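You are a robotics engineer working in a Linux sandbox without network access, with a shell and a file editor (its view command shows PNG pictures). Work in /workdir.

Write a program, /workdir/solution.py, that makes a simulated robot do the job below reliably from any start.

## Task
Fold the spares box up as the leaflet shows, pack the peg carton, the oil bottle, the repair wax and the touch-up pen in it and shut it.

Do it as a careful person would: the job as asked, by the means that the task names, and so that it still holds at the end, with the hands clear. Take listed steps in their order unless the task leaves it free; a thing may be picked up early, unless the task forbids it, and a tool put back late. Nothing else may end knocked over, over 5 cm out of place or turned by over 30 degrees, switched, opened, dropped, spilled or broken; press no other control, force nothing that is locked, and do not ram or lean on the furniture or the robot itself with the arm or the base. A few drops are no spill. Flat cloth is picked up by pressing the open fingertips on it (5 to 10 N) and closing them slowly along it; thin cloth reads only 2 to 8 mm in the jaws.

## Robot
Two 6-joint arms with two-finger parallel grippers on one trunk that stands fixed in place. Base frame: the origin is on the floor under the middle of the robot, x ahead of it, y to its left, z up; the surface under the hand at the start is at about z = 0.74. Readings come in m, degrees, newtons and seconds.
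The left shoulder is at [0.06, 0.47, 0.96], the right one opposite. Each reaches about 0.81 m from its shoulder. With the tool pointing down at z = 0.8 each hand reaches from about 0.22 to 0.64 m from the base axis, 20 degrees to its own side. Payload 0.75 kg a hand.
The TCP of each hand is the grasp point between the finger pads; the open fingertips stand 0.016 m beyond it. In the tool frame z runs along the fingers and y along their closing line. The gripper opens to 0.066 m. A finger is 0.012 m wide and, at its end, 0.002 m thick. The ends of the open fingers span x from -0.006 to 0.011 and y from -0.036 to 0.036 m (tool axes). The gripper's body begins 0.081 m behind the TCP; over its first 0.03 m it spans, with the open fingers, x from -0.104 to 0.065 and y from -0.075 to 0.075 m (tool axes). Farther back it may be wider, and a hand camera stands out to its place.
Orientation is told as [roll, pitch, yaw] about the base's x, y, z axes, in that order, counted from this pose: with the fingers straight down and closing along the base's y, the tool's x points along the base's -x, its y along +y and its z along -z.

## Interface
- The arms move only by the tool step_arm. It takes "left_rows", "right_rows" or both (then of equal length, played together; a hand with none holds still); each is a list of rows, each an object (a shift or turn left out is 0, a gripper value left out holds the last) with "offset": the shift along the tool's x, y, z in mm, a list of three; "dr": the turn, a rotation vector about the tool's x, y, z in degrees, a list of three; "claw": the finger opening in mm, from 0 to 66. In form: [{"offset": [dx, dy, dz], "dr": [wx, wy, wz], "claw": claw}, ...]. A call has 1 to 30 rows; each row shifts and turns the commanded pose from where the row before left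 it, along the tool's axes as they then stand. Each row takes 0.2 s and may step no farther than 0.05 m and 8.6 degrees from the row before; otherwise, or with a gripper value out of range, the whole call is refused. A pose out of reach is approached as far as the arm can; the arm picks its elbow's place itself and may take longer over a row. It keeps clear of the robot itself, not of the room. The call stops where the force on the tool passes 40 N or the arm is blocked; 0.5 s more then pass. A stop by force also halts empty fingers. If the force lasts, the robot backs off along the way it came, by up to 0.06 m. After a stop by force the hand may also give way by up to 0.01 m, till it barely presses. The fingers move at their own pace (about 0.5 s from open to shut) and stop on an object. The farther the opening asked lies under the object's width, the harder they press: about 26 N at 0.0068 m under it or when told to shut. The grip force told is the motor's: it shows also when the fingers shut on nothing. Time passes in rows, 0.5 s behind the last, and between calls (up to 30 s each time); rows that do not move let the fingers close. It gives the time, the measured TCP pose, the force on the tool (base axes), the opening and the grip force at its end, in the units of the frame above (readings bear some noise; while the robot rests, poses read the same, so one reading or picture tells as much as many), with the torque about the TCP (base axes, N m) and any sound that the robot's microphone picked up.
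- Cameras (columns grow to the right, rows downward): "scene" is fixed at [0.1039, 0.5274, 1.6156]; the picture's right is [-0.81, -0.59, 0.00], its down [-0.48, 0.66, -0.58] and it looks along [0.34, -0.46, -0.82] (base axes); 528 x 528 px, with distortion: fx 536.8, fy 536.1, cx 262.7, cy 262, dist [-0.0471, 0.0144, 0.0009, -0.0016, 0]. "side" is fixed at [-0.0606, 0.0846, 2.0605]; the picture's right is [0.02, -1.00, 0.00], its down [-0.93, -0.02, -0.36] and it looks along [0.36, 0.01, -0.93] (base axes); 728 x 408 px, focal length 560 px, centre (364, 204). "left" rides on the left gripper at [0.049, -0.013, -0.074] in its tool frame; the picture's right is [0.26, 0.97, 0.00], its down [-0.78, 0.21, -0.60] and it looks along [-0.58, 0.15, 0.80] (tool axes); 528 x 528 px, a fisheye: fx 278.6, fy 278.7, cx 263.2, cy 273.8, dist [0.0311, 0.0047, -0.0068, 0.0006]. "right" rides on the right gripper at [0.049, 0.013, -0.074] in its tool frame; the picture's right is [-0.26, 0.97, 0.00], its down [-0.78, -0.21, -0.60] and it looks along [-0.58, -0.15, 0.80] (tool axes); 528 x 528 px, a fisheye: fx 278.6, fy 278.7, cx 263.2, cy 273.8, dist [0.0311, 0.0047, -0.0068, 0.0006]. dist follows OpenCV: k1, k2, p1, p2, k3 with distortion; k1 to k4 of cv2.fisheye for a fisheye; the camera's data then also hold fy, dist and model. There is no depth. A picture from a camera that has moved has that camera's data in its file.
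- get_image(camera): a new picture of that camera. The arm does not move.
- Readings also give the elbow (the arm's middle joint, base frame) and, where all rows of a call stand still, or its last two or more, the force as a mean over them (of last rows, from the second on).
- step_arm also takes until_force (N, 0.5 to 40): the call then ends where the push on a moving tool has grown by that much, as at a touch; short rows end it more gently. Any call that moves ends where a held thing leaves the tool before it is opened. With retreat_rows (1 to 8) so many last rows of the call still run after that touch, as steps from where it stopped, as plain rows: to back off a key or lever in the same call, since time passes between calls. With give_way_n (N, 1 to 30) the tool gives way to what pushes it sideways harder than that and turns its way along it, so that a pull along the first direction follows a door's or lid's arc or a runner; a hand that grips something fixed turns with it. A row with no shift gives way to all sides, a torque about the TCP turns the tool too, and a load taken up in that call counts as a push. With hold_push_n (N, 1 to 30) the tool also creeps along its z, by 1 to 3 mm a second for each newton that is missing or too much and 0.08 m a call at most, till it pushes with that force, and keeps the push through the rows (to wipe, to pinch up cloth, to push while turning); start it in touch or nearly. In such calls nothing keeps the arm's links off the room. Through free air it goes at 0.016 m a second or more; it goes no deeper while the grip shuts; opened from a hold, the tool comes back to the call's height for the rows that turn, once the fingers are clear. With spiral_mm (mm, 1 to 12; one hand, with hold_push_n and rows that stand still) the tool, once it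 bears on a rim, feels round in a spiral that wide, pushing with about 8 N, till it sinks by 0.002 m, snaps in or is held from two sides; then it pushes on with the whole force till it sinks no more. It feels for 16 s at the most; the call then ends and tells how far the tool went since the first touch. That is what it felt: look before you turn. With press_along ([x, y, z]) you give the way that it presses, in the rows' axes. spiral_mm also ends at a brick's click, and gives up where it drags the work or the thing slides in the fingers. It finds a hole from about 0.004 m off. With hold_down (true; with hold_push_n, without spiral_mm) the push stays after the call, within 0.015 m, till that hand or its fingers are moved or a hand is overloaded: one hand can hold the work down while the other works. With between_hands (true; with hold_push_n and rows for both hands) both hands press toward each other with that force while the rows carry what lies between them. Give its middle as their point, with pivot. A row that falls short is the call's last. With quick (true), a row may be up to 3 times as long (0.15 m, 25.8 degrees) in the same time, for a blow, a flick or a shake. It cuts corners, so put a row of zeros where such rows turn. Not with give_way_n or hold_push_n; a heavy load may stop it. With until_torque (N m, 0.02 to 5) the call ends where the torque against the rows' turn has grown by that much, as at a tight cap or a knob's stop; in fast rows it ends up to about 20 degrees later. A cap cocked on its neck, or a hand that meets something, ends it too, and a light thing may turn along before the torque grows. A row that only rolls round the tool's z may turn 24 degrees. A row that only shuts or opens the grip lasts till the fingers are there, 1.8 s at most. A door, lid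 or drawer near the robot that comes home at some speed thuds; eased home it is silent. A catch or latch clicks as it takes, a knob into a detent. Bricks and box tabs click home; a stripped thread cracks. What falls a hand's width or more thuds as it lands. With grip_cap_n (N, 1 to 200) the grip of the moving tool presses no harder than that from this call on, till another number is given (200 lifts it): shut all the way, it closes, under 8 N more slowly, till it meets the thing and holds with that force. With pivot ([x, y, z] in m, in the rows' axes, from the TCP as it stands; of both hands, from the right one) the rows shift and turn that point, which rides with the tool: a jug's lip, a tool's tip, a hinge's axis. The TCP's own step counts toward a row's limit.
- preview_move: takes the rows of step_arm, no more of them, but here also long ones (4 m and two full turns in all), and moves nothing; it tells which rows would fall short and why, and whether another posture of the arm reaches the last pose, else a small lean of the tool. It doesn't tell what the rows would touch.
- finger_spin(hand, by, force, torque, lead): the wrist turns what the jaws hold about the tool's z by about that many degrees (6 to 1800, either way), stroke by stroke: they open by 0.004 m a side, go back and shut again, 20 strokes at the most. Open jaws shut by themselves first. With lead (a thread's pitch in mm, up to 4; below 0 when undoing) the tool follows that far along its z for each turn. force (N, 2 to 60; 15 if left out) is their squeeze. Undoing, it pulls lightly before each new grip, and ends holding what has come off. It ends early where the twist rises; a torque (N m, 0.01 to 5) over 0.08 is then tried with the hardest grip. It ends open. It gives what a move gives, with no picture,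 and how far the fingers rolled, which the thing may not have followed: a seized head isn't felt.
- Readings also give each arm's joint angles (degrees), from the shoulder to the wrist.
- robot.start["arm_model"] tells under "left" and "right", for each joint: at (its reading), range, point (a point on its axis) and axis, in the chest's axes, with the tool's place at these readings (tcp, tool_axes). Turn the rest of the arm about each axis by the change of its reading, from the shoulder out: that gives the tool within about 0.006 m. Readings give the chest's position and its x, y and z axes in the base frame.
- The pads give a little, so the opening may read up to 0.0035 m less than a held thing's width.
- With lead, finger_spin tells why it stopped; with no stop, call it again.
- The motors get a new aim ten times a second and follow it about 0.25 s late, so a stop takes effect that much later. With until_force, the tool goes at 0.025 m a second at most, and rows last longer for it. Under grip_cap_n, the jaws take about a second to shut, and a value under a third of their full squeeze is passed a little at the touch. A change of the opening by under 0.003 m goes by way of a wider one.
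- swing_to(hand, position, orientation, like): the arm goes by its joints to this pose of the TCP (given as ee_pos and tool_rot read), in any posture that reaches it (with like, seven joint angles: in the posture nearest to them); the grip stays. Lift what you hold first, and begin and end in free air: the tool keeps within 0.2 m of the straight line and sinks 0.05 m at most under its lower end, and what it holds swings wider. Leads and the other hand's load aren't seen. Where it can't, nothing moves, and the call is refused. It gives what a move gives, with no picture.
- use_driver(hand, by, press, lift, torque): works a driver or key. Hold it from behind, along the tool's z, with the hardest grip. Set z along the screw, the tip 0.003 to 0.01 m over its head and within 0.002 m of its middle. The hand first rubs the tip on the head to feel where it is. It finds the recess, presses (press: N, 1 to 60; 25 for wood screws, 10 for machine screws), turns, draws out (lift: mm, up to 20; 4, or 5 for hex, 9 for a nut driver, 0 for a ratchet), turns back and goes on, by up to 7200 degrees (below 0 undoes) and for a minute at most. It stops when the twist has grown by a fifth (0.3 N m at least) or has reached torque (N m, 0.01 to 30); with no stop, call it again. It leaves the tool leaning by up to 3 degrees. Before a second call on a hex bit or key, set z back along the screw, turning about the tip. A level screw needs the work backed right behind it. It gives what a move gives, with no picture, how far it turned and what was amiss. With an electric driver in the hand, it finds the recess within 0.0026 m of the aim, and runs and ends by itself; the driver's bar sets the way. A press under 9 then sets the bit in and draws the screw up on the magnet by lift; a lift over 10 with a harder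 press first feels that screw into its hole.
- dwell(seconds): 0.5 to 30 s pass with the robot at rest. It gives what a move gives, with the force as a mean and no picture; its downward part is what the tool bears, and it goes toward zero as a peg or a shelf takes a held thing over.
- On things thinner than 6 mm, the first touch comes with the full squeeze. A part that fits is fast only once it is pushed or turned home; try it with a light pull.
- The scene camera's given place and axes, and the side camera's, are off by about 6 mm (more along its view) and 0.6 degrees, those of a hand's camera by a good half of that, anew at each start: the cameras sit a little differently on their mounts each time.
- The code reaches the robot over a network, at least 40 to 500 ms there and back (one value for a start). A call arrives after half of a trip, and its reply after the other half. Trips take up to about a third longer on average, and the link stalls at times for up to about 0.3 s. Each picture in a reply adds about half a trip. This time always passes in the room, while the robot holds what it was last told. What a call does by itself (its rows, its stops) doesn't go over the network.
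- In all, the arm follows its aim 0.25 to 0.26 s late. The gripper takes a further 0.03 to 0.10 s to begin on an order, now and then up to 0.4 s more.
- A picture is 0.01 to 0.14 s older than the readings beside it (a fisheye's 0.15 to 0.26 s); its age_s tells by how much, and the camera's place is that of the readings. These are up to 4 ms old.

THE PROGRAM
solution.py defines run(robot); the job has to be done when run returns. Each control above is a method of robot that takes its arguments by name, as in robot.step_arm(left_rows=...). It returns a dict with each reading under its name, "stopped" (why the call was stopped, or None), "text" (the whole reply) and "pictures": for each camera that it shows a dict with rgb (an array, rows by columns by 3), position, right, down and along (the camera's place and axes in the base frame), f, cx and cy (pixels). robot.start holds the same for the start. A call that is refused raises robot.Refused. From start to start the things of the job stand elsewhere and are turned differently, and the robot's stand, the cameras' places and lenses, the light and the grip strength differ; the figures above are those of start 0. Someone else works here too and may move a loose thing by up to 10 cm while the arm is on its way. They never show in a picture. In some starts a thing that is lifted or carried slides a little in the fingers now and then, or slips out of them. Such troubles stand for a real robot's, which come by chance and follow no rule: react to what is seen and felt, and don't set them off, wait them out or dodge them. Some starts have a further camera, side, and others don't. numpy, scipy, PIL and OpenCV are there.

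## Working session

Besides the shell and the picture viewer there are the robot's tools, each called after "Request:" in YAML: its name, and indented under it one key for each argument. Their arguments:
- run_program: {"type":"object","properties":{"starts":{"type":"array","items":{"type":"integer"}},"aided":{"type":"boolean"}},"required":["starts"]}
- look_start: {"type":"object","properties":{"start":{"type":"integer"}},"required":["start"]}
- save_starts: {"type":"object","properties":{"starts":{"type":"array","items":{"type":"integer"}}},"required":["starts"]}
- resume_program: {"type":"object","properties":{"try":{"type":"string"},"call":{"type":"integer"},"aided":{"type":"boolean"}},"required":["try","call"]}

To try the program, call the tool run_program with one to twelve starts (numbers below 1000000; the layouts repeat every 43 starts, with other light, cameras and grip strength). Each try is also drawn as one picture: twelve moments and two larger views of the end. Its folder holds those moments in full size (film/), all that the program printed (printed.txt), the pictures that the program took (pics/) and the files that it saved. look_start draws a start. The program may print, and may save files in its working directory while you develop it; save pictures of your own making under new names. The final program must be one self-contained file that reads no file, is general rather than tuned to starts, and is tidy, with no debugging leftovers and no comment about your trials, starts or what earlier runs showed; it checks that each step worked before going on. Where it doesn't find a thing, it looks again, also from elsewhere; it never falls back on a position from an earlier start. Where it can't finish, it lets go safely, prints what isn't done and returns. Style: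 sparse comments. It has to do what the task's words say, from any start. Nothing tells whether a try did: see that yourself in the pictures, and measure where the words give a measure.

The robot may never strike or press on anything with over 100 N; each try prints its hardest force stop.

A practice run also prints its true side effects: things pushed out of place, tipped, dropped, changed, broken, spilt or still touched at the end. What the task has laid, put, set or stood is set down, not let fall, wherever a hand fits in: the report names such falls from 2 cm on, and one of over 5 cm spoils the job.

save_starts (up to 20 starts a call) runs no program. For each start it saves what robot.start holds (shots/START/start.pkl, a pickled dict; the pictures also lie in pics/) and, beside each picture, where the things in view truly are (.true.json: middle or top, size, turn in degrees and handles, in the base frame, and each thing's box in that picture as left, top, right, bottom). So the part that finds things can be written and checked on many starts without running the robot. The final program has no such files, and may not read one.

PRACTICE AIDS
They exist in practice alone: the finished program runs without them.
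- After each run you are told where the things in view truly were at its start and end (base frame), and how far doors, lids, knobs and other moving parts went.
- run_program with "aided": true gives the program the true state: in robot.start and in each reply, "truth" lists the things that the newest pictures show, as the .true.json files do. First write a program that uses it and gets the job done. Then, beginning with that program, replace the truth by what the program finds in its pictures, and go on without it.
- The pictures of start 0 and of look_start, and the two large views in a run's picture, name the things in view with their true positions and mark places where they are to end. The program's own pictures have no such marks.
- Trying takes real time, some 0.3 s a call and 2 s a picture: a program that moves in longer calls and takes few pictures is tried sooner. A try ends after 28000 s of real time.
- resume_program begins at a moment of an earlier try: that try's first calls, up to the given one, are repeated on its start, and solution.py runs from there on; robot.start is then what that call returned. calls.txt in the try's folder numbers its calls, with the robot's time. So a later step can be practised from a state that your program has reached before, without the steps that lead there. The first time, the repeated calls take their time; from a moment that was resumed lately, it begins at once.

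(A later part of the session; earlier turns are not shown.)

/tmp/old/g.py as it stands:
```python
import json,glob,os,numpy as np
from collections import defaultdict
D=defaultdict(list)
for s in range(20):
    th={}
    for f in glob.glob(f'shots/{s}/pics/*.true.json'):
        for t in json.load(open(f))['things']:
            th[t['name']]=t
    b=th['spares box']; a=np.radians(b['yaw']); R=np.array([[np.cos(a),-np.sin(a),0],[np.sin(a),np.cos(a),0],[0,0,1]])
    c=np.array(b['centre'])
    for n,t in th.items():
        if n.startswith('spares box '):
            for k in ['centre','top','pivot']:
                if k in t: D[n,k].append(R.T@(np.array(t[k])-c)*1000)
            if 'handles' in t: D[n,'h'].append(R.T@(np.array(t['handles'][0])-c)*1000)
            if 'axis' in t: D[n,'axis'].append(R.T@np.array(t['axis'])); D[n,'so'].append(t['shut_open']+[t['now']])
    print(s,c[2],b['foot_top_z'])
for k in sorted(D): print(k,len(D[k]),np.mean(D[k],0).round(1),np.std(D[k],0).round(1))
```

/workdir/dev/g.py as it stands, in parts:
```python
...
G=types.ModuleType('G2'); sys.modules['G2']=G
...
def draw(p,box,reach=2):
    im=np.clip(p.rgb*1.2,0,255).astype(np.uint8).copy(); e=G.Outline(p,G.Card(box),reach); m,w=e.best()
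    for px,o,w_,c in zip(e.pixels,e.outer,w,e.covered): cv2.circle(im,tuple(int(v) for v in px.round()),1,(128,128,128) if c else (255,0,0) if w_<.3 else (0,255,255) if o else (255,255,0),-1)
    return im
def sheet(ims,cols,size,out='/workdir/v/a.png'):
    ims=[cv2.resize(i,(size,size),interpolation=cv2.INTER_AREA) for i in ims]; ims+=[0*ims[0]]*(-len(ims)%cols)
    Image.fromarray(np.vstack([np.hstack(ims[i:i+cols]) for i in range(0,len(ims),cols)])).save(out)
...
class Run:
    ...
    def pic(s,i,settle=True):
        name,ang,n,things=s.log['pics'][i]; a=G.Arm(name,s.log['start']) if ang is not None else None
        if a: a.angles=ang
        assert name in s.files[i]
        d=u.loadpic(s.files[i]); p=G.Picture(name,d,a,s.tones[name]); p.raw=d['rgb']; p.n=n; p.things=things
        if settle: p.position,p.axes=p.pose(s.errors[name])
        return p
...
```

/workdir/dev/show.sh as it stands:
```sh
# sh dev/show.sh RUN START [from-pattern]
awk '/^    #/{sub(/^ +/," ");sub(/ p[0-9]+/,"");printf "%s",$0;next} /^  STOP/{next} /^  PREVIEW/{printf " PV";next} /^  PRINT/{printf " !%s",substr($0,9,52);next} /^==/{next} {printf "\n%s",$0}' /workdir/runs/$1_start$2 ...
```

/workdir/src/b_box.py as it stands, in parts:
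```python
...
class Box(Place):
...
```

Request:
run_program:
  starts: [1,2,3,5,6,7,9,10]
  aided: true

```text
start 1: the program ran to its end; ended at 1587 s after 812 calls; force stops 0; side effects: none; picture: runs/055_start1/film.png
truly, at the start (base frame, m): spares box middle [0.346, -0.169, 0.741], turned -167.0 degrees; peg carton middle [0.408, 0.113, 0.753], turned 9.0 degrees; spares box inside top [0.347, -0.171, 0.743], turned -167.0 degrees; oil bottle middle [0.491, 0.175, 0.753], turned 101.0 degrees; repair wax middle [0.286, 0.081, 0.751], turned 158.0 degrees; touch-up pen middle [0.492, 0.009, 0.748], turned -6.0 degrees; screw-in leg middle [0.35, 0.225, 0.789], turned -90.0 degrees; screw-in leg middle [0.26, 0.225, 0.789], turned -90.0 degrees; screw-in leg middle [0.35, 0.312, 0.789], turned -90.0 degrees; orange locking pin middle [0.44, 0.265, 0.759], turned -90.0 degrees; screw-in leg middle [0.26, 0.312, 0.789], turned -90.0 degrees; orange locking pin middle [0.49, 0.265, 0.759], turned -90.0 degrees; orange locking pin middle [0.44, 0.315, 0.759], turned -90.0 degrees; orange locking pin middle [0.49, 0.315, 0.759], turned -90.0 degrees; spares box back wall middle [0.37, -0.267, 0.741], turned to -0.0 degrees (shut 90.0, open 0.0); spares box inner wall middle [0.31, -0.019, 0.741], turned to 0.0 degrees (shut 90.0, open 0.0)
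truly, at the end (base frame, m): spares box middle [0.381, -0.03, 0.741], turned -159.0 degrees; peg carton middle [0.378, 0.002, 0.756], turned 98.0 degrees; spares box inside top [0.381, -0.031, 0.743], turned -159.0 degrees; oil bottle middle [0.336, -0.046, 0.756], turned -76.0 degrees; repair wax middle [0.406, -0.069, 0.754], turned -69.0 degrees; touch-up pen middle [0.439, -0.015, 0.751], turned -68.0 degrees; spares box lid flap middle [0.404, -0.088, 0.919], turned to 80.7 degrees (shut 90.0, open 0.0); spares box lid middle [0.415, -0.118, 0.849], turned to 48.9 degrees (shut 90.0, open 0.0); spares box right lid wing middle [0.328, -0.132, 0.849], turned to 92.4 degrees (shut 90.0, open 0.0); spares box left lid wing middle [0.489, -0.069, 0.849], turned to 91.6 degrees (shut 90.0, open 0.0); screw-in leg middle [0.26, 0.225, 0.789], turned -90.0 degrees; spares box wall top middle [0.354, 0.039, 0.789], turned to 95.0 degrees (shut 90.0, open 0.0); screw-in leg middle [0.35, 0.225, 0.789], turned -90.0 degrees; spares box right back ear middle [0.347, -0.122, 0.766], turned to 89.1 degrees (shut 90.0, open 0.0); spares box back wall middle [0.414, -0.115, 0.76], turned to 51.0 degrees (shut 90.0, open 0.0); spares box front wall middle [0.353, 0.042, 0.766], turned to 89.4 degrees (shut 90.0, open 0.0)
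truly, parts that move: spares box back wall turns from 90 (shut) to 0 (open) degrees: -0 at the start, -1.3 to 90.8 on the way, 51 at the end; spares box inner wall turns from 90 (shut) to 0 (open) degrees: 0 at the start, 0 to 104.9 on the way, 84.2 at the end; spares box right back ear turns from 90 (shut) to 0 (open) degrees: 0 at the start, -24.1 to 172 on the way, 89.1 at the end; spares box right side turns from 90 (shut) to 0 (open) degrees: 0 at the start, 0 to 144.7 on the way, 89.8 at the end; spares box lid turns from 90 (shut) to 0 (open) degrees: 0 at the start, -11.4 to 85.5 on the way, 48.9 at the end; spares box left front ear turns from 90 (shut) to 0 (open) degrees: -0 at the start, -16.2 to 133.3 on the way, 90 at the end; spares box front wall turns from 90 (shut) to 0 (open) degrees: -0 at the start, -0.1 to 90.5 on the way, 89.4 at the end; spares box wall top turns from 90 (shut) to 0 (open) degrees: -0 at the start, -0.2 to 97.1 on the way, 95 at the end
raise_front: the left hand has no free way
raise_front: the hands have no room side by side
pack: the left hand has no way to carry the oil bottle
pack: the fingers missed the oil bottle
Stopped: the lid does not stay shut. Not done: shut lid

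start 2: the program ran to its end; ended at 1523 s after 838 calls; force stops 1, the hardest at 42 N; side effects: none; picture: runs/055_start2/film.png
truly, at the start (base frame, m): spares box middle [0.384, -0.178, 0.741], turned 157.0 degrees; peg carton middle [0.346, 0.083, 0.753], turned 144.0 degrees; spares box inside top [0.383, -0.18, 0.743], turned 157.0 degrees; oil bottle middle [0.438, 0.096, 0.753], turned -104.0 degrees; repair wax middle [0.243, 0.076, 0.751], turned -85.0 degrees; touch-up pen middle [0.539, 0.018, 0.748], turned -28.0 degrees; screw-in leg middle [0.35, 0.175, 0.789], turned -90.0 degrees; screw-in leg middle [0.26, 0.175, 0.789], turned -90.0 degrees; screw-in leg middle [0.35, 0.262, 0.789], turned -90.0 degrees; screw-in leg middle [0.26, 0.262, 0.789], turned -90.0 degrees; orange locking pin middle [0.44, 0.215, 0.759], turned -90.0 degrees; orange locking pin middle [0.44, 0.265, 0.759], turned -90.0 degrees; orange locking pin middle [0.49, 0.215, 0.759], turned -90.0 degrees; spares box right front ear middle [0.319, -0.039, 0.741], turned to -0.0 degrees (shut 90.0, open 0.0); spares box right side middle [0.278, -0.133, 0.741], turned to 0.0 degrees (shut 90.0, open 0.0); spares box right back ear middle [0.238, -0.225, 0.741], turned to 0.0 degrees (shut 90.0, open 0.0)
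truly, at the end (base frame, m): spares box middle [0.375, -0.061, 0.741], turned -162.0 degrees; peg carton middle [0.366, -0.042, 0.756], turned -70.0 degrees; spares box inside top [0.375, -0.062, 0.743], turned -162.0 degrees; oil bottle middle [0.329, -0.081, 0.756], turned -71.0 degrees; repair wax middle [0.395, -0.103, 0.754], turned 85.0 degrees; touch-up pen middle [0.432, -0.061, 0.751], turned -70.0 degrees; screw-in leg middle [0.26, 0.175, 0.789], turned -90.0 degrees; screw-in leg middle [0.35, 0.175, 0.789], turned -90.0 degrees; spares box wall top middle [0.352, 0.009, 0.79], turned to 83.2 degrees (shut 90.0, open 0.0); spares box right back ear middle [0.336, -0.149, 0.766], turned to 92.2 degrees (shut 90.0, open 0.0); spares box front wall middle [0.351, 0.012, 0.766], turned to 89.4 degrees (shut 90.0, open 0.0); spares box inner wall middle [0.353, 0.006, 0.767], turned to 95.9 degrees (shut 90.0, open 0.0); spares box back wall middle [0.399, -0.134, 0.766], turned to 87.8 degrees (shut 90.0, open 0.0); spares box lid flap middle [0.354, 0.001, 0.767], turned to 86.2 degrees (shut 90.0, open 0.0); screw-in leg middle [0.26, 0.262, 0.789], turned -90.0 degrees; spares box lid middle [0.377, -0.067, 0.788], turned to 93.5 degrees (shut 90.0, open 0.0)
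truly, parts that move: spares box right front ear turns from 90 (shut) to 0 (open) degrees: -0 at the start, -19.9 to 153.2 on the way, 89.6 at the end; spares box right side turns from 90 (shut) to 0 (open) degrees: 0 at the start, 0 to 143.2 on the way, 89.7 at the end; spares box right back ear turns from 90 (shut) to 0 (open) degrees: 0 at the start, -19.9 to 172 on the way, 92.2 at the end; spares box back wall turns from 90 (shut) to 0 (open) degrees: -0 at the start, -1.3 to 91 on the way, 87.8 at the end; spares box lid turns from 90 (shut) to 0 (open) degrees: 0 at the start, -3.3 to 93.5 on the way, 93.5 at the end; spares box left back ear turns from 90 (shut) to 0 (open) degrees: 0 at the start, -17.2 to 171.4 on the way, 92.2 at the end; spares box front wall turns from 90 (shut) to 0 (open) degrees: -0 at the start, -0.1 to 90.5 on the way, 89.4 at the end; spares box wall top turns from 90 (shut) to 0 (open) degrees: -0 at the start, -0.2 to 97.1 on the way, 83.2 at the end
fold_ear: the hands have no room side by side
raise_front: the hands have no room side by side
raise_front: the hands have no room side by side
crease_rim: the hands have no room side by side
crease_rim: the hands have no room side by side
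crease_rim: the hands have no room side by side
wring: stopped in row 10 (left hand): the force on the tool passed its limit at 42 N (the readings are from after the stop); the commanded pose is now the measured one
pack: the left hand has no way to carry the repair wax
The box is folded, packed and shut.

start 3: the program ran to its end; ended at 1239 s after 632 calls; force stops 0; side effects: none; picture: runs/055_start3/film.png
truly, at the start (base frame, m): spares box middle [0.357, -0.166, 0.741], turned -160.0 degrees; peg carton middle [0.413, 0.121, 0.753], turned -91.0 degrees; spares box inside top [0.358, -0.168, 0.743], turned -160.0 degrees; oil bottle middle [0.433, 0.217, 0.753], turned 89.0 degrees; repair wax middle [0.258, 0.146, 0.751], turned -136.0 degrees; touch-up pen middle [0.568, 0.195, 0.748], turned -84.0 degrees; screw-in leg middle [0.35, 0.325, 0.789], turned -90.0 degrees; screw-in leg middle [0.26, 0.325, 0.789], turned -90.0 degrees; screw-in leg middle [0.35, 0.412, 0.789], turned -90.0 degrees; spares box front wall middle [0.323, -0.071, 0.741], turned to -0.0 degrees (shut 90.0, open 0.0); orange locking pin middle [0.44, 0.365, 0.759], turned -90.0 degrees; spares box right side middle [0.248, -0.205, 0.741], turned to 0.0 degrees (shut 90.0, open 0.0); spares box wall top middle [0.314, -0.046, 0.741], turned to -0.0 degrees (shut 90.0, open 0.0); spares box right front ear middle [0.214, -0.109, 0.741], turned to -0.0 degrees (shut 90.0, open 0.0); screw-in leg middle [0.26, 0.412, 0.789], turned -90.0 degrees; orange locking pin middle [0.49, 0.365, 0.759], turned -90.0 degrees
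truly, at the end (base frame, m): spares box middle [0.371, -0.045, 0.741], turned -158.0 degrees; peg carton middle [0.363, -0.022, 0.756], turned -71.0 degrees; spares box inside top [0.371, -0.047, 0.743], turned -158.0 degrees; oil bottle middle [0.327, -0.066, 0.756], turned -69.0 degrees; repair wax middle [0.393, -0.086, 0.754], turned -68.0 degrees; touch-up pen middle [0.423, -0.027, 0.751], turned -69.0 degrees; spares box wall top middle [0.344, 0.023, 0.79], turned to 84.2 degrees (shut 90.0, open 0.0); spares box right back ear middle [0.337, -0.137, 0.766], turned to 89.5 degrees (shut 90.0, open 0.0); spares box back wall middle [0.399, -0.117, 0.766], turned to 87.5 degrees (shut 90.0, open 0.0); spares box front wall middle [0.342, 0.026, 0.766], turned to 89.4 degrees (shut 90.0, open 0.0); spares box inner wall middle [0.345, 0.02, 0.767], turned to 94.9 degrees (shut 90.0, open 0.0); spares box lid flap middle [0.347, 0.015, 0.767], turned to 86.1 degrees (shut 90.0, open 0.0); spares box lid middle [0.373, -0.052, 0.788], turned to 93.6 degrees (shut 90.0, open 0.0); spares box left back ear middle [0.458, -0.09, 0.766], turned to 89.5 degrees (shut 90.0, open 0.0); spares box right lid wing middle [0.292, -0.081, 0.77], turned to 93.5 degrees (shut 90.0, open 0.0); spares box right side middle [0.285, -0.079, 0.766], turned to 89.6 degrees (shut 90.0, open 0.0)
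truly, parts that move: spares box front wall turns from 90 (shut) to 0 (open) degrees: -0 at the start, -0.1 to 90.5 on the way, 89.4 at the end; spares box right side turns from 90 (shut) to 0 (open) degrees: 0 at the start, 0 to 145.4 on the way, 89.6 at the end; spares box wall top turns from 90 (shut) to 0 (open) degrees: -0 at the start, -0.1 to 97.1 on the way, 84.2 at the end; spares box right front ear turns from 90 (shut) to 0 (open) degrees: -0 at the start, -25.8 to 153.6 on the way, 89.6 at the end; spares box back wall turns from 90 (shut) to 0 (open) degrees: -0 at the start, -1.3 to 91.4 on the way, 87.5 at the end; spares box right back ear turns from 90 (shut) to 0 (open) degrees: 0 at the start, -25.8 to 172 on the way, 89.5 at the end; spares box lid turns from 90 (shut) to 0 (open) degrees: 0 at the start, -4.6 to 93.8 on the way, 93.6 at the end; spares box right lid wing turns from 90 (shut) to 0 (open) degrees: 0 at the start, 0 to 162.8 on the way, 93.5 at the end
The box is folded, packed and shut.

start 5: the program ran to its end; ended at 1443 s after 806 calls; force stops 0; side effects: touch-up pen was let fall 3 cm into its place; picture: runs/055_start5/film.png
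truly, at the start (base frame, m): spares box middle [0.312, -0.01, 0.741], turned 166.0 degrees; peg carton middle [0.377, 0.283, 0.753], turned -82.0 degrees; spares box inside top [0.311, -0.011, 0.743], turned 166.0 degrees; oil bottle middle [0.541, 0.202, 0.753], turned 85.0 degrees; repair wax middle [0.248, 0.286, 0.751], turned -57.0 degrees; touch-up pen middle [0.531, 0.326, 0.748], turned 31.0 degrees; screw-in leg middle [0.35, 0.375, 0.789], turned -90.0 degrees; screw-in leg middle [0.26, 0.375, 0.789], turned -90.0 degrees; screw-in leg middle [0.35, 0.462, 0.789], turned -90.0 degrees; orange locking pin middle [0.44, 0.415, 0.759], turned -90.0 degrees; screw-in leg middle [0.26, 0.462, 0.789], turned -90.0 degrees; spares box left side middle [0.424, -0.037, 0.741], turned to 0.0 degrees (shut 90.0, open 0.0); spares box back wall middle [0.288, -0.108, 0.741], turned to -0.0 degrees (shut 90.0, open 0.0); orange locking pin middle [0.49, 0.415, 0.759], turned -90.0 degrees; orange locking pin middle [0.44, 0.465, 0.759], turned -90.0 degrees; spares box left back ear middle [0.4, -0.134, 0.741], turned to 0.0 degrees (shut 90.0, open 0.0)
truly, at the end (base frame, m): spares box middle [0.41, -0.075, 0.741], turned -168.0 degrees; peg carton middle [0.421, -0.07, 0.767], turned 86.0 degrees; spares box inside top [0.41, -0.077, 0.743], turned -168.0 degrees; oil bottle middle [0.367, -0.082, 0.756], turned -89.0 degrees; repair wax middle [0.417, -0.129, 0.755], turned 103.0 degrees; touch-up pen middle [0.469, -0.042, 0.751], turned -72.0 degrees; spares box lid flap middle [0.461, -0.309, 0.851], turned to 77.8 degrees (shut 90.0, open 0.0); spares box right lid wing middle [0.364, -0.266, 0.816], turned to 93.8 degrees (shut 90.0, open 0.0);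 spares box lid middle [0.449, -0.253, 0.798], turned to -1.0 degrees (shut 90.0, open 0.0); spares box wall top middle [0.394, -0.004, 0.79], turned to 83.0 degrees (shut 90.0, open 0.0); spares box left lid wing middle [0.531, -0.229, 0.816], turned to 93.9 degrees (shut 90.0, open 0.0); spares box front wall middle [0.393, 0.0, 0.766], turned to 89.4 degrees (shut 90.0, open 0.0); spares box inner wall middle [0.395, -0.007, 0.767], turned to 96.1 degrees (shut 90.0, open 0.0); spares box right back ear middle [0.362, -0.157, 0.765], turned to 98.8 degrees (shut 90.0, open 0.0); spares box back wall middle [0.431, -0.171, 0.753], turned to 29.0 degrees (shut 90.0, open 0.0); spares box right side middle [0.321, -0.095, 0.766], turned to 91.3 degrees (shut 90.0, open 0.0)
truly, parts that move: spares box left side turns from 90 (shut) to 0 (open) degrees: 0 at the start, 0 to 139.9 on the way, 91.6 at the end; spares box back wall turns from 90 (shut) to 0 (open) degrees: -0 at the start, -1.2 to 90.8 on the way, 29 at the end; spares box left back ear turns from 90 (shut) to 0 (open) degrees: 0 at the start, -11.2 to 169.3 on the way, 96.5 at the end; spares box left lid wing turns from 90 (shut) to 0 (open) degrees: 0 at the start, 0 to 163.8 on the way, 93.9 at the end; spares box lid turns from 90 (shut) to 0 (open) degrees: -0 at the start, -7.8 to 8.1 on the way, -1 at the end; spares box lid flap turns from 90 (shut) to 0 (open) degrees: 0 at the start, -11.8 to 138 on the way, 77.8 at the end; spares box left front ear turns from 90 (shut) to 0 (open) degrees: -0 at the start, -11.2 to 136.7 on the way, 89.7 at the end; spares box right lid wing turns from 90 (shut) to 0 (open) degrees: 0 at the start, 0 to 163.9 on the way, 93.8 at the end
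fold_ear: the hands have no room side by side
pack: the left hand has no way to carry the touch-up pen
pack: the left hand has no way to carry the touch-up pen
pack: the left hand has no way to carry the touch-up pen
pack: the left hand has no way to carry the touch-up pen
pack: the left hand has no way to carry the touch-up pen
pack: the left hand has no way to carry the touch-up pen
pack: the left hand has no way to carry the touch-up pen
pack: the left hand has no way to carry the touch-up pen
pack: the left hand has no way to carry the touch-up pen
Stopped: the touch-up pen is not in the box. Not done: pack spares, shut lid

start 6: the program ran to its end; ended at 1477 s after 775 calls; force stops 0; side effects: none; picture: runs/055_start6/film.png
truly, at the start (base frame, m): spares box middle [0.372, -0.041, 0.741], turned 150.0 degrees; peg carton middle [0.467, 0.196, 0.753], turned 142.0 degrees; spares box inside top [0.371, -0.042, 0.743], turned 150.0 degrees; oil bottle middle [0.479, 0.311, 0.753], turned -92.0 degrees; repair wax middle [0.373, 0.272, 0.751], turned -6.0 degrees; touch-up pen middle [0.579, 0.225, 0.748], turned -53.0 degrees; screw-in leg middle [0.4, 0.375, 0.789], turned -90.0 degrees; screw-in leg middle [0.4, 0.462, 0.789], turned -90.0 degrees; orange locking pin middle [0.49, 0.415, 0.759], turned -90.0 degrees; screw-in leg middle [0.31, 0.375, 0.789], turned -90.0 degrees; orange locking pin middle [0.54, 0.415, 0.759], turned -90.0 degrees; orange locking pin middle [0.49, 0.465, 0.759], turned -90.0 degrees; screw-in leg middle [0.31, 0.462, 0.789], turned -90.0 degrees; orange locking pin middle [0.54, 0.465, 0.759], turned -90.0 degrees; spares box right side middle [0.272, 0.017, 0.741], turned to 0.0 degrees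 (shut 90.0, open 0.0); spares box front wall middle [0.422, 0.047, 0.741], turned to -0.0 degrees (shut 90.0, open 0.0)
truly, at the end (base frame, m): spares box middle [0.375, -0.011, 0.741], turned -162.0 degrees; peg carton middle [0.37, 0.015, 0.756], turned -74.0 degrees; spares box inside top [0.375, -0.013, 0.743], turned -162.0 degrees; oil bottle middle [0.329, -0.03, 0.756], turned -72.0 degrees; repair wax middle [0.395, -0.049, 0.754], turned 145.0 degrees; touch-up pen middle [0.427, 0.002, 0.751], turned -73.0 degrees; spares box wall top middle [0.353, 0.059, 0.79], turned to 81.6 degrees (shut 90.0, open 0.0); spares box right back ear middle [0.335, -0.099, 0.766], turned to 93.0 degrees (shut 90.0, open 0.0); spares box front wall middle [0.352, 0.062, 0.766], turned to 89.5 degrees (shut 90.0, open 0.0); spares box back wall middle [0.399, -0.085, 0.766], turned to 87.8 degrees (shut 90.0, open 0.0); spares box inner wall middle [0.354, 0.055, 0.767], turned to 97.4 degrees (shut 90.0, open 0.0); spares box lid flap middle [0.355, 0.051, 0.769], turned to 87.2 degrees (shut 90.0, open 0.0); spares box lid middle [0.377, -0.017, 0.789], turned to 92.6 degrees (shut 90.0, open 0.0); spares box right lid wing middle [0.295, -0.041, 0.771], turned to 96.1 degrees (shut 90.0, open 0.0); spares box right side middle [0.288, -0.039, 0.766], turned to 89.8 degrees (shut 90.0, open 0.0); spares box left lid wing middle [0.46, 0.012, 0.771], turned to 87.8 degrees (shut 90.0, open 0.0)
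truly, parts that move: spares box right side turns from 90 (shut) to 0 (open) degrees: 0 at the start, 0 to 141.7 on the way, 89.8 at the end; spares box front wall turns from 90 (shut) to 0 (open) degrees: -0 at the start, -0.1 to 90.5 on the way, 89.5 at the end; spares box left lid wing turns from 90 (shut) to 0 (open) degrees: 0 at the start, 0 to 133.2 on the way, 87.8 at the end; spares box lid turns from 90 (shut) to 0 (open) degrees: -0 at the start, -11.2 to 94.8 on the way, 92.6 at the end; spares box back wall turns from 90 (shut) to 0 (open) degrees: -0 at the start, -1.3 to 90.8 on the way, 87.8 at the end; spares box left side turns from 90 (shut) to 0 (open) degrees: 0 at the start, 0 to 141.4 on the way, 89.9 at the end; spares box left back ear turns from 90 (shut) to 0 (open) degrees: 0 at the start, -14.3 to 170.1 on the way, 92.2 at the end; spares box right back ear turns from 90 (shut) to 0 (open) degrees: 0 at the start, -16 to 172 on the way, 93 at the end
fold_ear: the hands have no room side by side
pack: the oil bottle is not where it seemed
The box is folded, packed and shut.

start 7: the program ran to its end; ended at 1387 s after 630 calls; force stops 0; side effects: none; picture: runs/055_start7/film.png
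truly, at the start (base frame, m): spares box middle [0.333, -0.144, 0.741], turned -166.0 degrees; peg carton middle [0.471, 0.119, 0.753], turned 150.0 degrees; spares box inside top [0.333, -0.146, 0.743], turned -166.0 degrees; oil bottle middle [0.375, 0.157, 0.753], turned 98.0 degrees; repair wax middle [0.29, 0.121, 0.751], turned -105.0 degrees; touch-up pen middle [0.557, 0.116, 0.748], turned -76.0 degrees; screw-in leg middle [0.35, 0.275, 0.789], turned -90.0 degrees; orange locking pin middle [0.44, 0.315, 0.759], turned -90.0 degrees; screw-in leg middle [0.35, 0.362, 0.789], turned -90.0 degrees; orange locking pin middle [0.49, 0.315, 0.759], turned -90.0 degrees; screw-in leg middle [0.26, 0.275, 0.789], turned -90.0 degrees; orange locking pin middle [0.44, 0.365, 0.759], turned -90.0 degrees; orange locking pin middle [0.49, 0.365, 0.759], turned -90.0 degrees; screw-in leg middle [0.26, 0.362, 0.789], turned -90.0 degrees; wine rack leaflet middle [0.711, 0.22, 0.873], turned 90.0 degrees; spares box right side middle [0.221, -0.172, 0.741], turned to 0.0 degrees (shut 90.0, open 0.0)
truly, at the end (base frame, m): spares box middle [0.401, -0.084, 0.741], turned -164.0 degrees; peg carton middle [0.391, -0.069, 0.756], turned -71.0 degrees; spares box inside top [0.402, -0.086, 0.743], turned -164.0 degrees; oil bottle middle [0.357, -0.105, 0.756], turned -74.0 degrees; repair wax middle [0.422, -0.13, 0.754], turned 17.0 degrees; touch-up pen middle [0.454, -0.074, 0.751], turned -72.0 degrees; spares box wall top middle [0.381, -0.014, 0.79], turned to 84.9 degrees (shut 90.0, open 0.0); spares box right back ear middle [0.359, -0.172, 0.766], turned to 90.3 degrees (shut 90.0, open 0.0); spares box back wall middle [0.422, -0.159, 0.766],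 turned to 87.4 degrees (shut 90.0, open 0.0); spares box front wall middle [0.38, -0.011, 0.766], turned to 89.4 degrees (shut 90.0, open 0.0); spares box lid flap middle [0.383, -0.022, 0.77], turned to 87.2 degrees (shut 90.0, open 0.0); spares box inner wall middle [0.382, -0.017, 0.766], turned to 94.2 degrees (shut 90.0, open 0.0); spares box lid middle [0.403, -0.091, 0.79], turned to 92.4 degrees (shut 90.0, open 0.0); spares box left back ear middle [0.483, -0.137, 0.766], turned to 90.4 degrees (shut 90.0, open 0.0); spares box right lid wing middle [0.32, -0.112, 0.771], turned to 93.9 degrees (shut 90.0, open 0.0); spares box right side middle [0.313, -0.11, 0.766], turned to 89.7 degrees (shut 90.0, open 0.0)
truly, parts that move: spares box right side turns from 90 (shut) to 0 (open) degrees: 0 at the start, 0 to 142 on the way, 89.7 at the end; spares box back wall turns from 90 (shut) to 0 (open) degrees: -0 at the start, -1.2 to 91 on the way, 87.4 at the end; spares box right back ear turns from 90 (shut) to 0 (open) degrees: 0 at the start, -16.8 to 172 on the way, 90.3 at the end; spares box lid turns from 90 (shut) to 0 (open) degrees: 0 at the start, -5.7 to 95 on the way, 92.4 at the end; spares box left front ear turns from 90 (shut) to 0 (open) degrees: -0 at the start, -11.8 to 138.4 on the way, 89.6 at the end; spares box left side turns from 90 (shut) to 0 (open) degrees: 0 at the start, 0 to 140.2 on the way, 89.7 at the end; spares box front wall turns from 90 (shut) to 0 (open) degrees: -0 at the start, -0.1 to 90.5 on the way, 89.4 at the end; spares box wall top turns from 90 (shut) to 0 (open) degrees: -0 at the start, -0.1 to 97 on the way, 84.9 at the end
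The box is folded, packed and shut.

start 9: the program ran to its end; ended at 1588 s after 746 calls; force stops 0; side effects: none; picture: runs/055_start9/film.png
truly, at the start (base frame, m): spares box middle [0.433, -0.134, 0.741], turned -162.0 degrees; peg carton middle [0.593, 0.231, 0.753], turned -137.0 degrees; spares box inside top [0.434, -0.136, 0.743], turned -162.0 degrees; oil bottle middle [0.59, 0.153, 0.753], turned 8.0 degrees; repair wax middle [0.497, 0.138, 0.751], turned 89.0 degrees; touch-up pen middle [0.554, 0.05, 0.748], turned 93.0 degrees; screw-in leg middle [0.36, 0.275, 0.789], turned -90.0 degrees; screw-in leg middle [0.45, 0.275, 0.789], turned -90.0 degrees; screw-in leg middle [0.36, 0.362, 0.789], turned -90.0 degrees; screw-in leg middle [0.45, 0.362, 0.789], turned -90.0 degrees; spares box right front ear middle [0.292, -0.072, 0.741], turned to -0.0 degrees (shut 90.0, open 0.0); spares box right side middle [0.324, -0.17, 0.741], turned to 0.0 degrees (shut 90.0, open 0.0); spares box front wall middle [0.402, -0.038, 0.741], turned to -0.0 degrees (shut 90.0, open 0.0); orange locking pin middle [0.54, 0.315, 0.759], turned -90.0 degrees; spares box wall top middle [0.394, -0.012, 0.741], turned to -0.0 degrees (shut 90.0, open 0.0); spares box inner wall middle [0.385, 0.013, 0.741], turned to 0.0 degrees (shut 90.0, open 0.0)
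truly, at the end (base frame, m): spares box middle [0.391, -0.08, 0.741], turned -165.0 degrees; peg carton middle [0.382, -0.06, 0.756], turned 108.0 degrees; spares box inside top [0.391, -0.081, 0.743], turned -165.0 degrees; oil bottle middle [0.343, -0.092, 0.756], turned -75.0 degrees; repair wax middle [0.407, -0.12, 0.754], turned -54.0 degrees; touch-up pen middle [0.446, -0.072, 0.751], turned 106.0 degrees; spares box wall top middle [0.372, -0.009, 0.79], turned to 84.4 degrees (shut 90.0, open 0.0); spares box right back ear middle [0.347, -0.166, 0.766], turned to 91.5 degrees (shut 90.0, open 0.0); spares box back wall middle [0.41, -0.155, 0.766], turned to 87.7 degrees (shut 90.0, open 0.0); spares box front wall middle [0.371, -0.006, 0.766], turned to 89.4 degrees (shut 90.0, open 0.0); spares box inner wall middle [0.373, -0.012, 0.767], turned to 94.7 degrees (shut 90.0, open 0.0); spares box lid flap middle [0.374, -0.017, 0.763], turned to 84.9 degrees (shut 90.0, open 0.0); spares box lid middle [0.393, -0.087, 0.786], turned to 94.9 degrees (shut 90.0, open 0.0); spares box right lid wing middle [0.309, -0.106, 0.768], turned to 94.9 degrees (shut 90.0, open 0.0); spares box right side middle [0.302, -0.103, 0.766], turned to 89.8 degrees (shut 90.0, open 0.0); screw-in leg middle [0.36, 0.275, 0.789], turned -90.0 degrees
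truly, parts that move: spares box right front ear turns from 90 (shut) to 0 (open) degrees: -0 at the start, -22 to 150.5 on the way, 89.6 at the end; spares box right side turns from 90 (shut) to 0 (open) degrees: 0 at the start, 0 to 143.9 on the way, 89.8 at the end; spares box front wall turns from 90 (shut) to 0 (open) degrees: -0 at the start, -0.1 to 90.5 on the way, 89.4 at the end; spares box wall top turns from 90 (shut) to 0 (open) degrees: -0 at the start, -0.2 to 97.2 on the way, 84.4 at the end; spares box inner wall turns from 90 (shut) to 0 (open) degrees: 0 at the start, 0 to 101.3 on the way, 94.7 at the end; spares box right back ear turns from 90 (shut) to 0 (open) degrees: 0 at the start, -21.9 to 172 on the way, 91.5 at the end; spares box right lid wing turns from 90 (shut) to 0 (open) degrees: 0 at the start, 0 to 164.2 on the way, 94.9 at the end; spares box back wall turns from 90 (shut) to 0 (open) degrees: -0 at the start, -1.3 to 90.8 on the way, 87.7 at the end
fold_ear: the hands have no room side by side
shut: the hands have no room side by side
bring: the right hand has no free way
shut: the hands have no room side by side
bring: the right hand has no free way
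shut: the hands have no room side by side
bring: the right hand has no free way
shut: the hands have no room side by side
Stopped: the lid does not stay shut. Not done: shut lid

start 10: the program ran to its end; ended at 1451 s after 840 calls; force stops 1, the hardest at 45 N; side effects: none; picture: runs/055_start10/film.png
truly, at the start (base frame, m): spares box middle [0.355, -0.189, 0.741], turned 160.0 degrees; peg carton middle [0.364, 0.092, 0.753], turned 90.0 degrees; spares box inside top [0.354, -0.19, 0.743], turned 160.0 degrees; oil bottle middle [0.531, 0.088, 0.753], turned 153.0 degrees; repair wax middle [0.234, 0.122, 0.751], turned 110.0 degrees; touch-up pen middle [0.442, 0.17, 0.748], turned -153.0 degrees; screw-in leg middle [0.35, 0.225, 0.789], turned -90.0 degrees; screw-in leg middle [0.26, 0.225, 0.789], turned -90.0 degrees; screw-in leg middle [0.35, 0.312, 0.789], turned -90.0 degrees; screw-in leg middle [0.26, 0.312, 0.789], turned -90.0 degrees; spares box right side middle [0.246, -0.149, 0.741], turned to 0.0 degrees (shut 90.0, open 0.0); orange locking pin middle [0.44, 0.265, 0.759], turned -90.0 degrees; spares box front wall middle [0.39, -0.094, 0.741], turned to -0.0 degrees (shut 90.0, open 0.0); spares box right front ear middle [0.282, -0.053, 0.741], turned to -0.0 degrees (shut 90.0, open 0.0); spares box wall top middle [0.399, -0.068, 0.741], turned to -0.0 degrees (shut 90.0, open 0.0); spares box inner wall middle [0.408, -0.043, 0.741], turned to -0.0 degrees (shut 90.0, open 0.0)
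truly, at the end (base frame, m): spares box middle [0.398, -0.07, 0.741], turned -167.0 degrees; peg carton middle [0.4, -0.048, 0.756], turned 102.0 degrees; spares box inside top [0.398, -0.071, 0.743], turned -167.0 degrees; oil bottle middle [0.531, 0.088, 0.753], turned 153.0 degrees; repair wax middle [0.417, -0.117, 0.754], turned -100.0 degrees; touch-up pen middle [0.442, 0.17, 0.748], turned -153.0 degrees; spares box lid flap middle [0.45, -0.3, 0.855], turned to 78.9 degrees (shut 90.0, open 0.0); spares box right lid wing middle [0.353, -0.258, 0.819], turned to 94.2 degrees (shut 90.0, open 0.0); spares box lid middle [0.438, -0.245, 0.801], turned to -0.8 degrees (shut 90.0, open 0.0); spares box left lid wing middle [0.521, -0.22, 0.819], turned to 92.2 degrees (shut 90.0, open 0.0); spares box wall top middle [0.381, 0.002, 0.79], turned to 84.0 degrees (shut 90.0, open 0.0); spares box right front ear middle [0.32, -0.012, 0.766], turned to 89.6 degrees (shut 90.0, open 0.0); screw-in leg middle [0.35, 0.225, 0.789], turned -90.0 degrees; spares box right back ear middle [0.35, -0.152, 0.766], turned to 98.9 degrees (shut 90.0, open 0.0); screw-in leg middle [0.26, 0.225, 0.789], turned -90.0 degrees; spares box front wall middle [0.381, 0.005, 0.766], turned to 89.4 degrees (shut 90.0, open 0.0)
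truly, parts that move: spares box right side turns from 90 (shut) to 0 (open) degrees: 0 at the start, 0 to 141.1 on the way, 88.9 at the end; spares box front wall turns from 90 (shut) to 0 (open) degrees: -0 at the start, -0.1 to 90.5 on the way, 89.4 at the end; spares box right front ear turns from 90 (shut) to 0 (open) degrees: -0 at the start, -13.7 to 152 on the way, 89.6 at the end; spares box wall top turns from 90 (shut) to 0 (open) degrees: -0 at the start, -0.1 to 97.1 on the way, 84 at the end; spares box inner wall turns from 90 (shut) to 0 (open) degrees: -0 at the start, -0 to 107.8 on the way, 95.1 at the end; spares box back wall turns from 90 (shut) to 0 (open) degrees: -0 at the start, -1.2 to 91.1 on the way, 30.6 at the end; spares box left back ear turns from 90 (shut) to 0 (open) degrees: 0 at the start, -18.8 to 172 on the way, 98.8 at the end; spares box right back ear turns from 90 (shut) to 0 (open) degrees: 0 at the start, -13.6 to 172 on the way, 98.9 at the end
fold_side: the hands have no room side by side
wring: stopped in row 10 (left hand): the force on the tool passed its limit at 45 N (the readings are from after the stop); the commanded pose is now the measured one
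pack: the left hand has no way to carry the oil bottle
pack: the left hand has no way to carry the oil bottle
pack: the left hand has no way to carry the oil bottle
pack: the left hand has no way to carry the oil bottle
pack: the left hand has no way to carry the oil bottle
pack: the left hand has no way to carry the oil bottle
pack: the left hand has no way to carry the oil bottle
pack: the left hand has no way to carry the oil bottle
pack: the left hand has no way to carry the oil bottle
pack: the left hand has no way to carry the oil bottle
Stopped: the oil bottle is not in the box. Not done: pack spares, shut lid
```

```bash
cd /workdir; for s in 1 5 9; do echo "== $s"; sh dev/show.sh 055 $s "bend flap" | grep -v "^bring" | uniq | cut -c1-190 | head -22; done
```

```text
== 1
bend flap #582 t1173 B386,-67,18 d0.1,-1.4,-0.9 a0.73 back31/42? flap77/77 nbe98/99?
pack repair wax #610 t1224 B386,-66,18 d0.3,-0.8,0.1 a0.77 back31/31 nbe101/99
      rep8,-46/7,-43,14,0
pack peg carton #629 t1264 B387,-67,18 d-0.0,-1.5,0.0 a0.78
      peg5,23/4,24,16,0 rep8,-46/6,-44,14,0
pack oil bottle #648 t1305 B384,-67,19 d0.1,-1.7,-0.6 a0.77
      peg5,23/12,25,16,4 oil-62,-17/-49,-4,16,0 rep8,-46/7,-44,14,-1
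pack oil bottle !pack: the left hand has no way to carry the oil bott #655 t1311 B384,-67,19 d0.2,-1.5,-0.6 a0.77
      peg5,23/12,25,16,4 oil-62,-17/-49,-4,16,0 rep8,-46/7,-44,14,-1
pack oil bottle !pack: the fingers missed the oil bottle #687 t1358 B356,-34,21 d-0.6,-1.9,-0.2 a0.77
      peg5,23/20,27,16,-7 oil-60,-8/-28,15,16,-18 rep8,-46/8,-44,14,0
pack oil bottle #720 t1421 B352,-35,22 d-0.5,-1.5,-0.6 a0.77
      peg5,23/22,27,16,-8 oil-46,-4/-47,1,16,-7 rep8,-46/9,-44,14,-1
pack touch-up pen #737 t1452 B354,-33,21 d0.4,-1.3,0.1 a0.78 fs90/89?
      peg5,23/8,30,16,-13 oil-46,-4/-48,-1,16,-6 rep8,-46/9,-44,14,0 tou60,-11/59,-8,11,1
shut #761 t1495 B358,-31,21 d-0.2,-1.6,-0.4 a0.76 back52/51 lid46/47 flap80/81 fbe92/99? nbe95/90
      peg5,23/8,30,16,-14 oil-46,-4/-48,0,16,-7 rep8,-46/9,-44,14,-1 tou60,-11/59,-8,11,1
shut #785 t1538 B364,-33,21 d-0.2,-1.5,-0.5 a0.78 back53/51 lid47/49 flap80/81
      peg5,23/9,31,16,-14 oil-46,-4/-48,1,16,-7 rep8,-46/9,-44,14,-1 tou60,-11/60,-7,11,1
shut #808 t1577 B375,-30,21 d0.2,-1.2,0.0 a0.78 rim90/95 inner90/84 back52/51 lid47/49 flap80/81 fbe89/99? ns90/90?
      peg5,23/9,31,16,-13 oil-46,-4/-48,1,16,-7 rep8,-46/9,-45,14,0 tou60,-11/60,-7,11,1 !Stopped: the lid does not stay shut. Not done: shut 
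END t1587 cpu165 back51 inner84 nbe89 ns90 lid49 ffe90 front89 rim95 fs90 fbe89 fw92 flap81 nfe90 nw92
== 5
bend flap #567 t1094 B377,-66,19 d0.9,-0.8,-0.2 a0.78 back32/32 flap73/78
pack repair wax #595 t1150 B379,-67,19 d0.2,-1.0,-0.5 a0.78 flap77/78
      rep5,-35/6,-35,14,5
pack peg carton #614 t1191 B379,-68,19 d-0.1,0.5,-0.6 a0.78
      peg4,25/5,28,16,-1 rep5,-35/7,-34,14,5
pack oil bottle #633 t1230 B375,-67,20 d0.1,1.2,-0.5 a0.78 fbe98/97?
      peg4,25/16,29,16,7 oil-70,-17/-49,4,16,-1 rep5,-35/9,-35,14,4
pack oil bottle #654 t1261 B424,-71,21 d0.8,1.5,-0.0 a0.78 back28/29 fbe95/97? fw97/94
      peg4,25/28,3,16,-16 oil-46,6/-40,3,16,-10 rep5,-35/5,-53,14,-4
pack touch-up pen #672 t1298 B426,-104,16 d1.0,0.5,0.0 a0.75 fs90/89?
      peg4,25/14,0,27,-15 oil-46,6/-40,2,16,-11 rep5,-35/-2,-56,16,0 tou69,7/68,20,11,5
pack touch-up pen !pack: the left hand has no way to carry the touch-up #679 t1305 B426,-104,16 d1.4,0.4,-0.0 a0.77
      peg4,25/14,0,27,-15 oil-46,6/-40,2,16,-11 rep5,-35/-2,-56,16,0 tou69,7/68,20,11,5
pack touch-up pen !pack: the left hand has no way to carry the touch-up #698 t1329 B360,-32,19 d0.6,-1.0,-0.5 a0.79
      peg4,25/13,1,27,-16 oil-46,6/-40,2,16,-12 rep5,-35/-4,-57,16,0 tou69,7/67,19,11,5
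pack touch-up pen !pack: the left hand has no way to carry the touch-up #716 t1349 B358,-51,17 d0.5,-0.7,-0.7 a0.78 fbe98/96
      peg4,25/13,1,27,-17 oil-46,6/-41,3,16,-12 rep5,-35/-4,-56,16,-1 tou69,7/67,19,11,5
pack touch-up pen !pack: the left hand has no way to carry the touch-up #734 t1368 B371,-66,10 d0.5,-0.6,-0.6 a0.78
      peg4,25/13,1,27,-17 oil-46,6/-41,2,16,-12 rep5,-35/-4,-56,16,0 tou69,7/66,19,11,5
pack touch-up pen !pack: the left hand has no way to carry the touch-up #752 t1388 B389,-79,17 d0.1,0.1,-0.4 a0.77
      peg4,25/13,2,27,-17 oil-46,6/-42,3,16,-12 rep5,-35/-4,-55,15,0 tou69,7/67,19,11,5
pack touch-up pen !pack: the left hand has no way to carry the touch-up #770 t1408 B384,-67,24 d0.7,-0.8,-0.0 a0.76
== 9
bend flap #549 t1250 B384,-79,18 d-1.3,-0.6,0.1 a0.74 back32/33 flap76/80
pack repair wax #589 t1325 B384,-79,18 d-1.1,-0.7,0.2 a0.74 flap79/80
      rep7,-42/6,-42,14,22
pack peg carton #607 t1364 B384,-79,18 d-1.1,-0.6,0.3 a0.64 nbe97/100
      peg6,20/7,21,16,-1 rep7,-42/6,-42,14,22
pack oil bottle #624 t1399 B383,-79,18 d-1.5,-0.3,0.2 a0.64 nbe100/100
      peg6,20/15,23,16,3 oil-46,-3/-48,0,16,0 rep7,-42/6,-42,14,22
pack touch-up pen #643 t1441 B388,-77,16 d-0.2,-1.0,-0.2 a0.64 fs90/89?
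      peg6,20/-4,20,16,4 oil-46,-3/-49,-1,16,0 rep7,-42/5,-43,14,22 tou55,-11/55,-7,11,1
shut #668 t1487 B391,-81,14 d-0.4,-0.1,-0.3 a0.70 back90/88 lid-1/95 flap73/85 fbe96/92 nbe99/92 nw106/95
      peg6,20/-4,22,16,3 oil-46,-3/-49,1,16,0 rep7,-42/5,-43,14,21 tou55,-11/55,-7,11,1
shut #693 t1532 B391,-82,14 d-0.2,-1.1,-0.4 a0.69 back141/88 lid4/95 flap98/85 fbe84/92? nbe83/92
      peg6,20/-4,22,16,3 oil-46,-3/-49,1,16,0 rep7,-42/5,-43,14,21 tou55,-11/55,-7,11,1
shut !shut: the hands have no room side by side #700 t1542 B391,-82,14 d-0.1,-1.4,-0.4 a0.69 nw101/95
      peg6,20/-4,22,16,3 oil-46,-3/-49,1,16,0 rep7,-42/5,-43,14,21 tou55,-11/55,-7,11,1
shut !shut: the hands have no room side by side #714 t1556 B392,-82,14 d-0.0,-1.4,-0.4 a0.70
      peg6,20/-4,22,16,3 oil-46,-3/-49,1,16,0 rep7,-42/5,-43,14,21 tou55,-11/55,-7,11,1
shut !shut: the hands have no room side by side #728 t1568 B391,-82,14 d-0.3,-1.3,-0.4 a0.68
      peg6,20/-4,22,16,3 oil-46,-3/-49,1,16,0 rep7,-42/5,-43,14,21 tou55,-11/55,-7,11,1
shut !shut: the hands have no room side by side #742 t1581 B391,-82,14 d-0.3,-1.2,-0.4 a0.68 lid7/95 flap114/85 fw94/94?
      peg6,20/-4,22,16,3 oil-46,-3/-49,1,16,0 rep7,-42/5,-43,14,21 tou55,-11/55,-7,11,1 !Stopped: the lid does not stay shut. Not done: shut 
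END t1588 cpu234 nfe90 ns90 front89 rim84 inner95 nbe92 nw95 back88 lid95 ffe90 fbe92 fw94 flap85 fs90
```

```bash
cd /workdir/dev; export OMP_NUM_THREADS=1 OPENBLAS_NUM_THREADS=1; awk '/^pack/{c++} c>=1&&c<=3{print}' ../runs/055_start5/trace.txt | sed 's/|R[^|]*|/|/' | cut -c1-90 | grep -v "w6[56]"; cat > /tmp/t1.py <<'EOF'
from g import *
ims=[]
for rn,n in (('055_start5',633),('055_start9',668)):
    r=Run(rn); L=[l for l in r.looks if l['n']==n][0]
    P=[r.pic(i) for i in range(L['pic']-4,L['pic'])]
    ims+=[p.raw for p in P] if n==633 else [P[0].raw]+[draw(p,G.Box(*L['after'][:3],{**L['after'][3],**L['truth'][3]})) for p in P[1:]]
sheet(ims,4,400)
EOF
python3 - < /tmp/t1.py
```

```text
pack repair wax
#581 t1122 L-14,386,1 aim-12,380,7 w48.6 F0,1,-1|B376,-65,20,0 
#582 t1128 L-3,75,52 aim1,69,72 w48.6 F4,-5,1|B376,-65,20,0 
#583 t1133 L2,-43,19 aim6,-50,40 w48.6 F-2,2,-1|B376,-65,20,0 
#584 t1134 L4,-44,20 aim6,-50,40 w48.6 F2,-4,-3|B376,-65,20,0 
#585 t1138 L3,-44,49 aim4,-48,65 w60.9 F4,-5,-1|B379,-66,20,0 
#587 t1141 L0,-34,45 aim3,-44,75 w60.9 F0,2,-1|B379,-66,20,0 
#589 t1142 L0,-34,47 aim3,-44,75 w60.9 F-1,2,-1|B379,-66,20,0 
pack peg carton
#601 t1168 L108,338,0 aim110,333,7 w43.2 F-1,1,4|B379,-66,20,0 
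#602 t1175 L26,95,59 aim30,90,73 w42.8 F-1,1,-1|B379,-66,20,0 
#603 t1179 L3,24,23 aim6,17,40 w42.8 F-2,2,-1|B379,-66,20,0 
#604 t1180 L4,24,24 aim6,17,40 w42.8 F0,-1,-2|B379,-66,20,0 
#605 t1184 L6,22,53 aim7,19,65 w53.0 F0,-2,-1|B379,-68,20,0 
#607 t1187 L4,31,49 aim6,22,75 w53.0 F-1,0,0|B379,-68,20,0 
#609 t1188 L4,31,49 aim6,22,75 w53.0 F-1,-1,-1|B379,-68,20,0 
pack oil bottle
#616 t1201 L235,212,35 aim236,204,52 w58.1 F0,1,0|B379,-68,20,0 
#617 t1202 L235,212,35 aim236,204,52 w58.1 F-1,0,1|B379,-68,20,0 
#618 t1203 L236,210,39 aim236,204,52 w58.1 F-2,1,0|B379,-68,20,0 
#620 t1208 L237,211,-1 aim237,207,7 w33.3 F0,0,2|B379,-68,20,0 
#621 t1214 L10,43,54 aim10,37,73 w33.3 F1,-3,-1|B379,-68,20,0 
#622 t1218 L-53,0,25 aim-49,-6,40 w33.3 F1,-4,0|B379,-68,20,0 
#623 t1219 L-51,-5,33 aim-49,-6,40 w33.3 F0,2,-2|B379,-68,20,0 
#624 t1223 L-44,-6,62 aim-45,-7,65 w43.2 F-1,2,-1|B375,-68,21,0 
#626 t1226 L-45,3,60 aim-44,-6,82 w43.2 F-1,1,0|B375,-68,21,0 
#628 t1228 L-45,3,59 aim-44,-6,82 w43.2 F2,-3,0|B375,-68,21,0 
```

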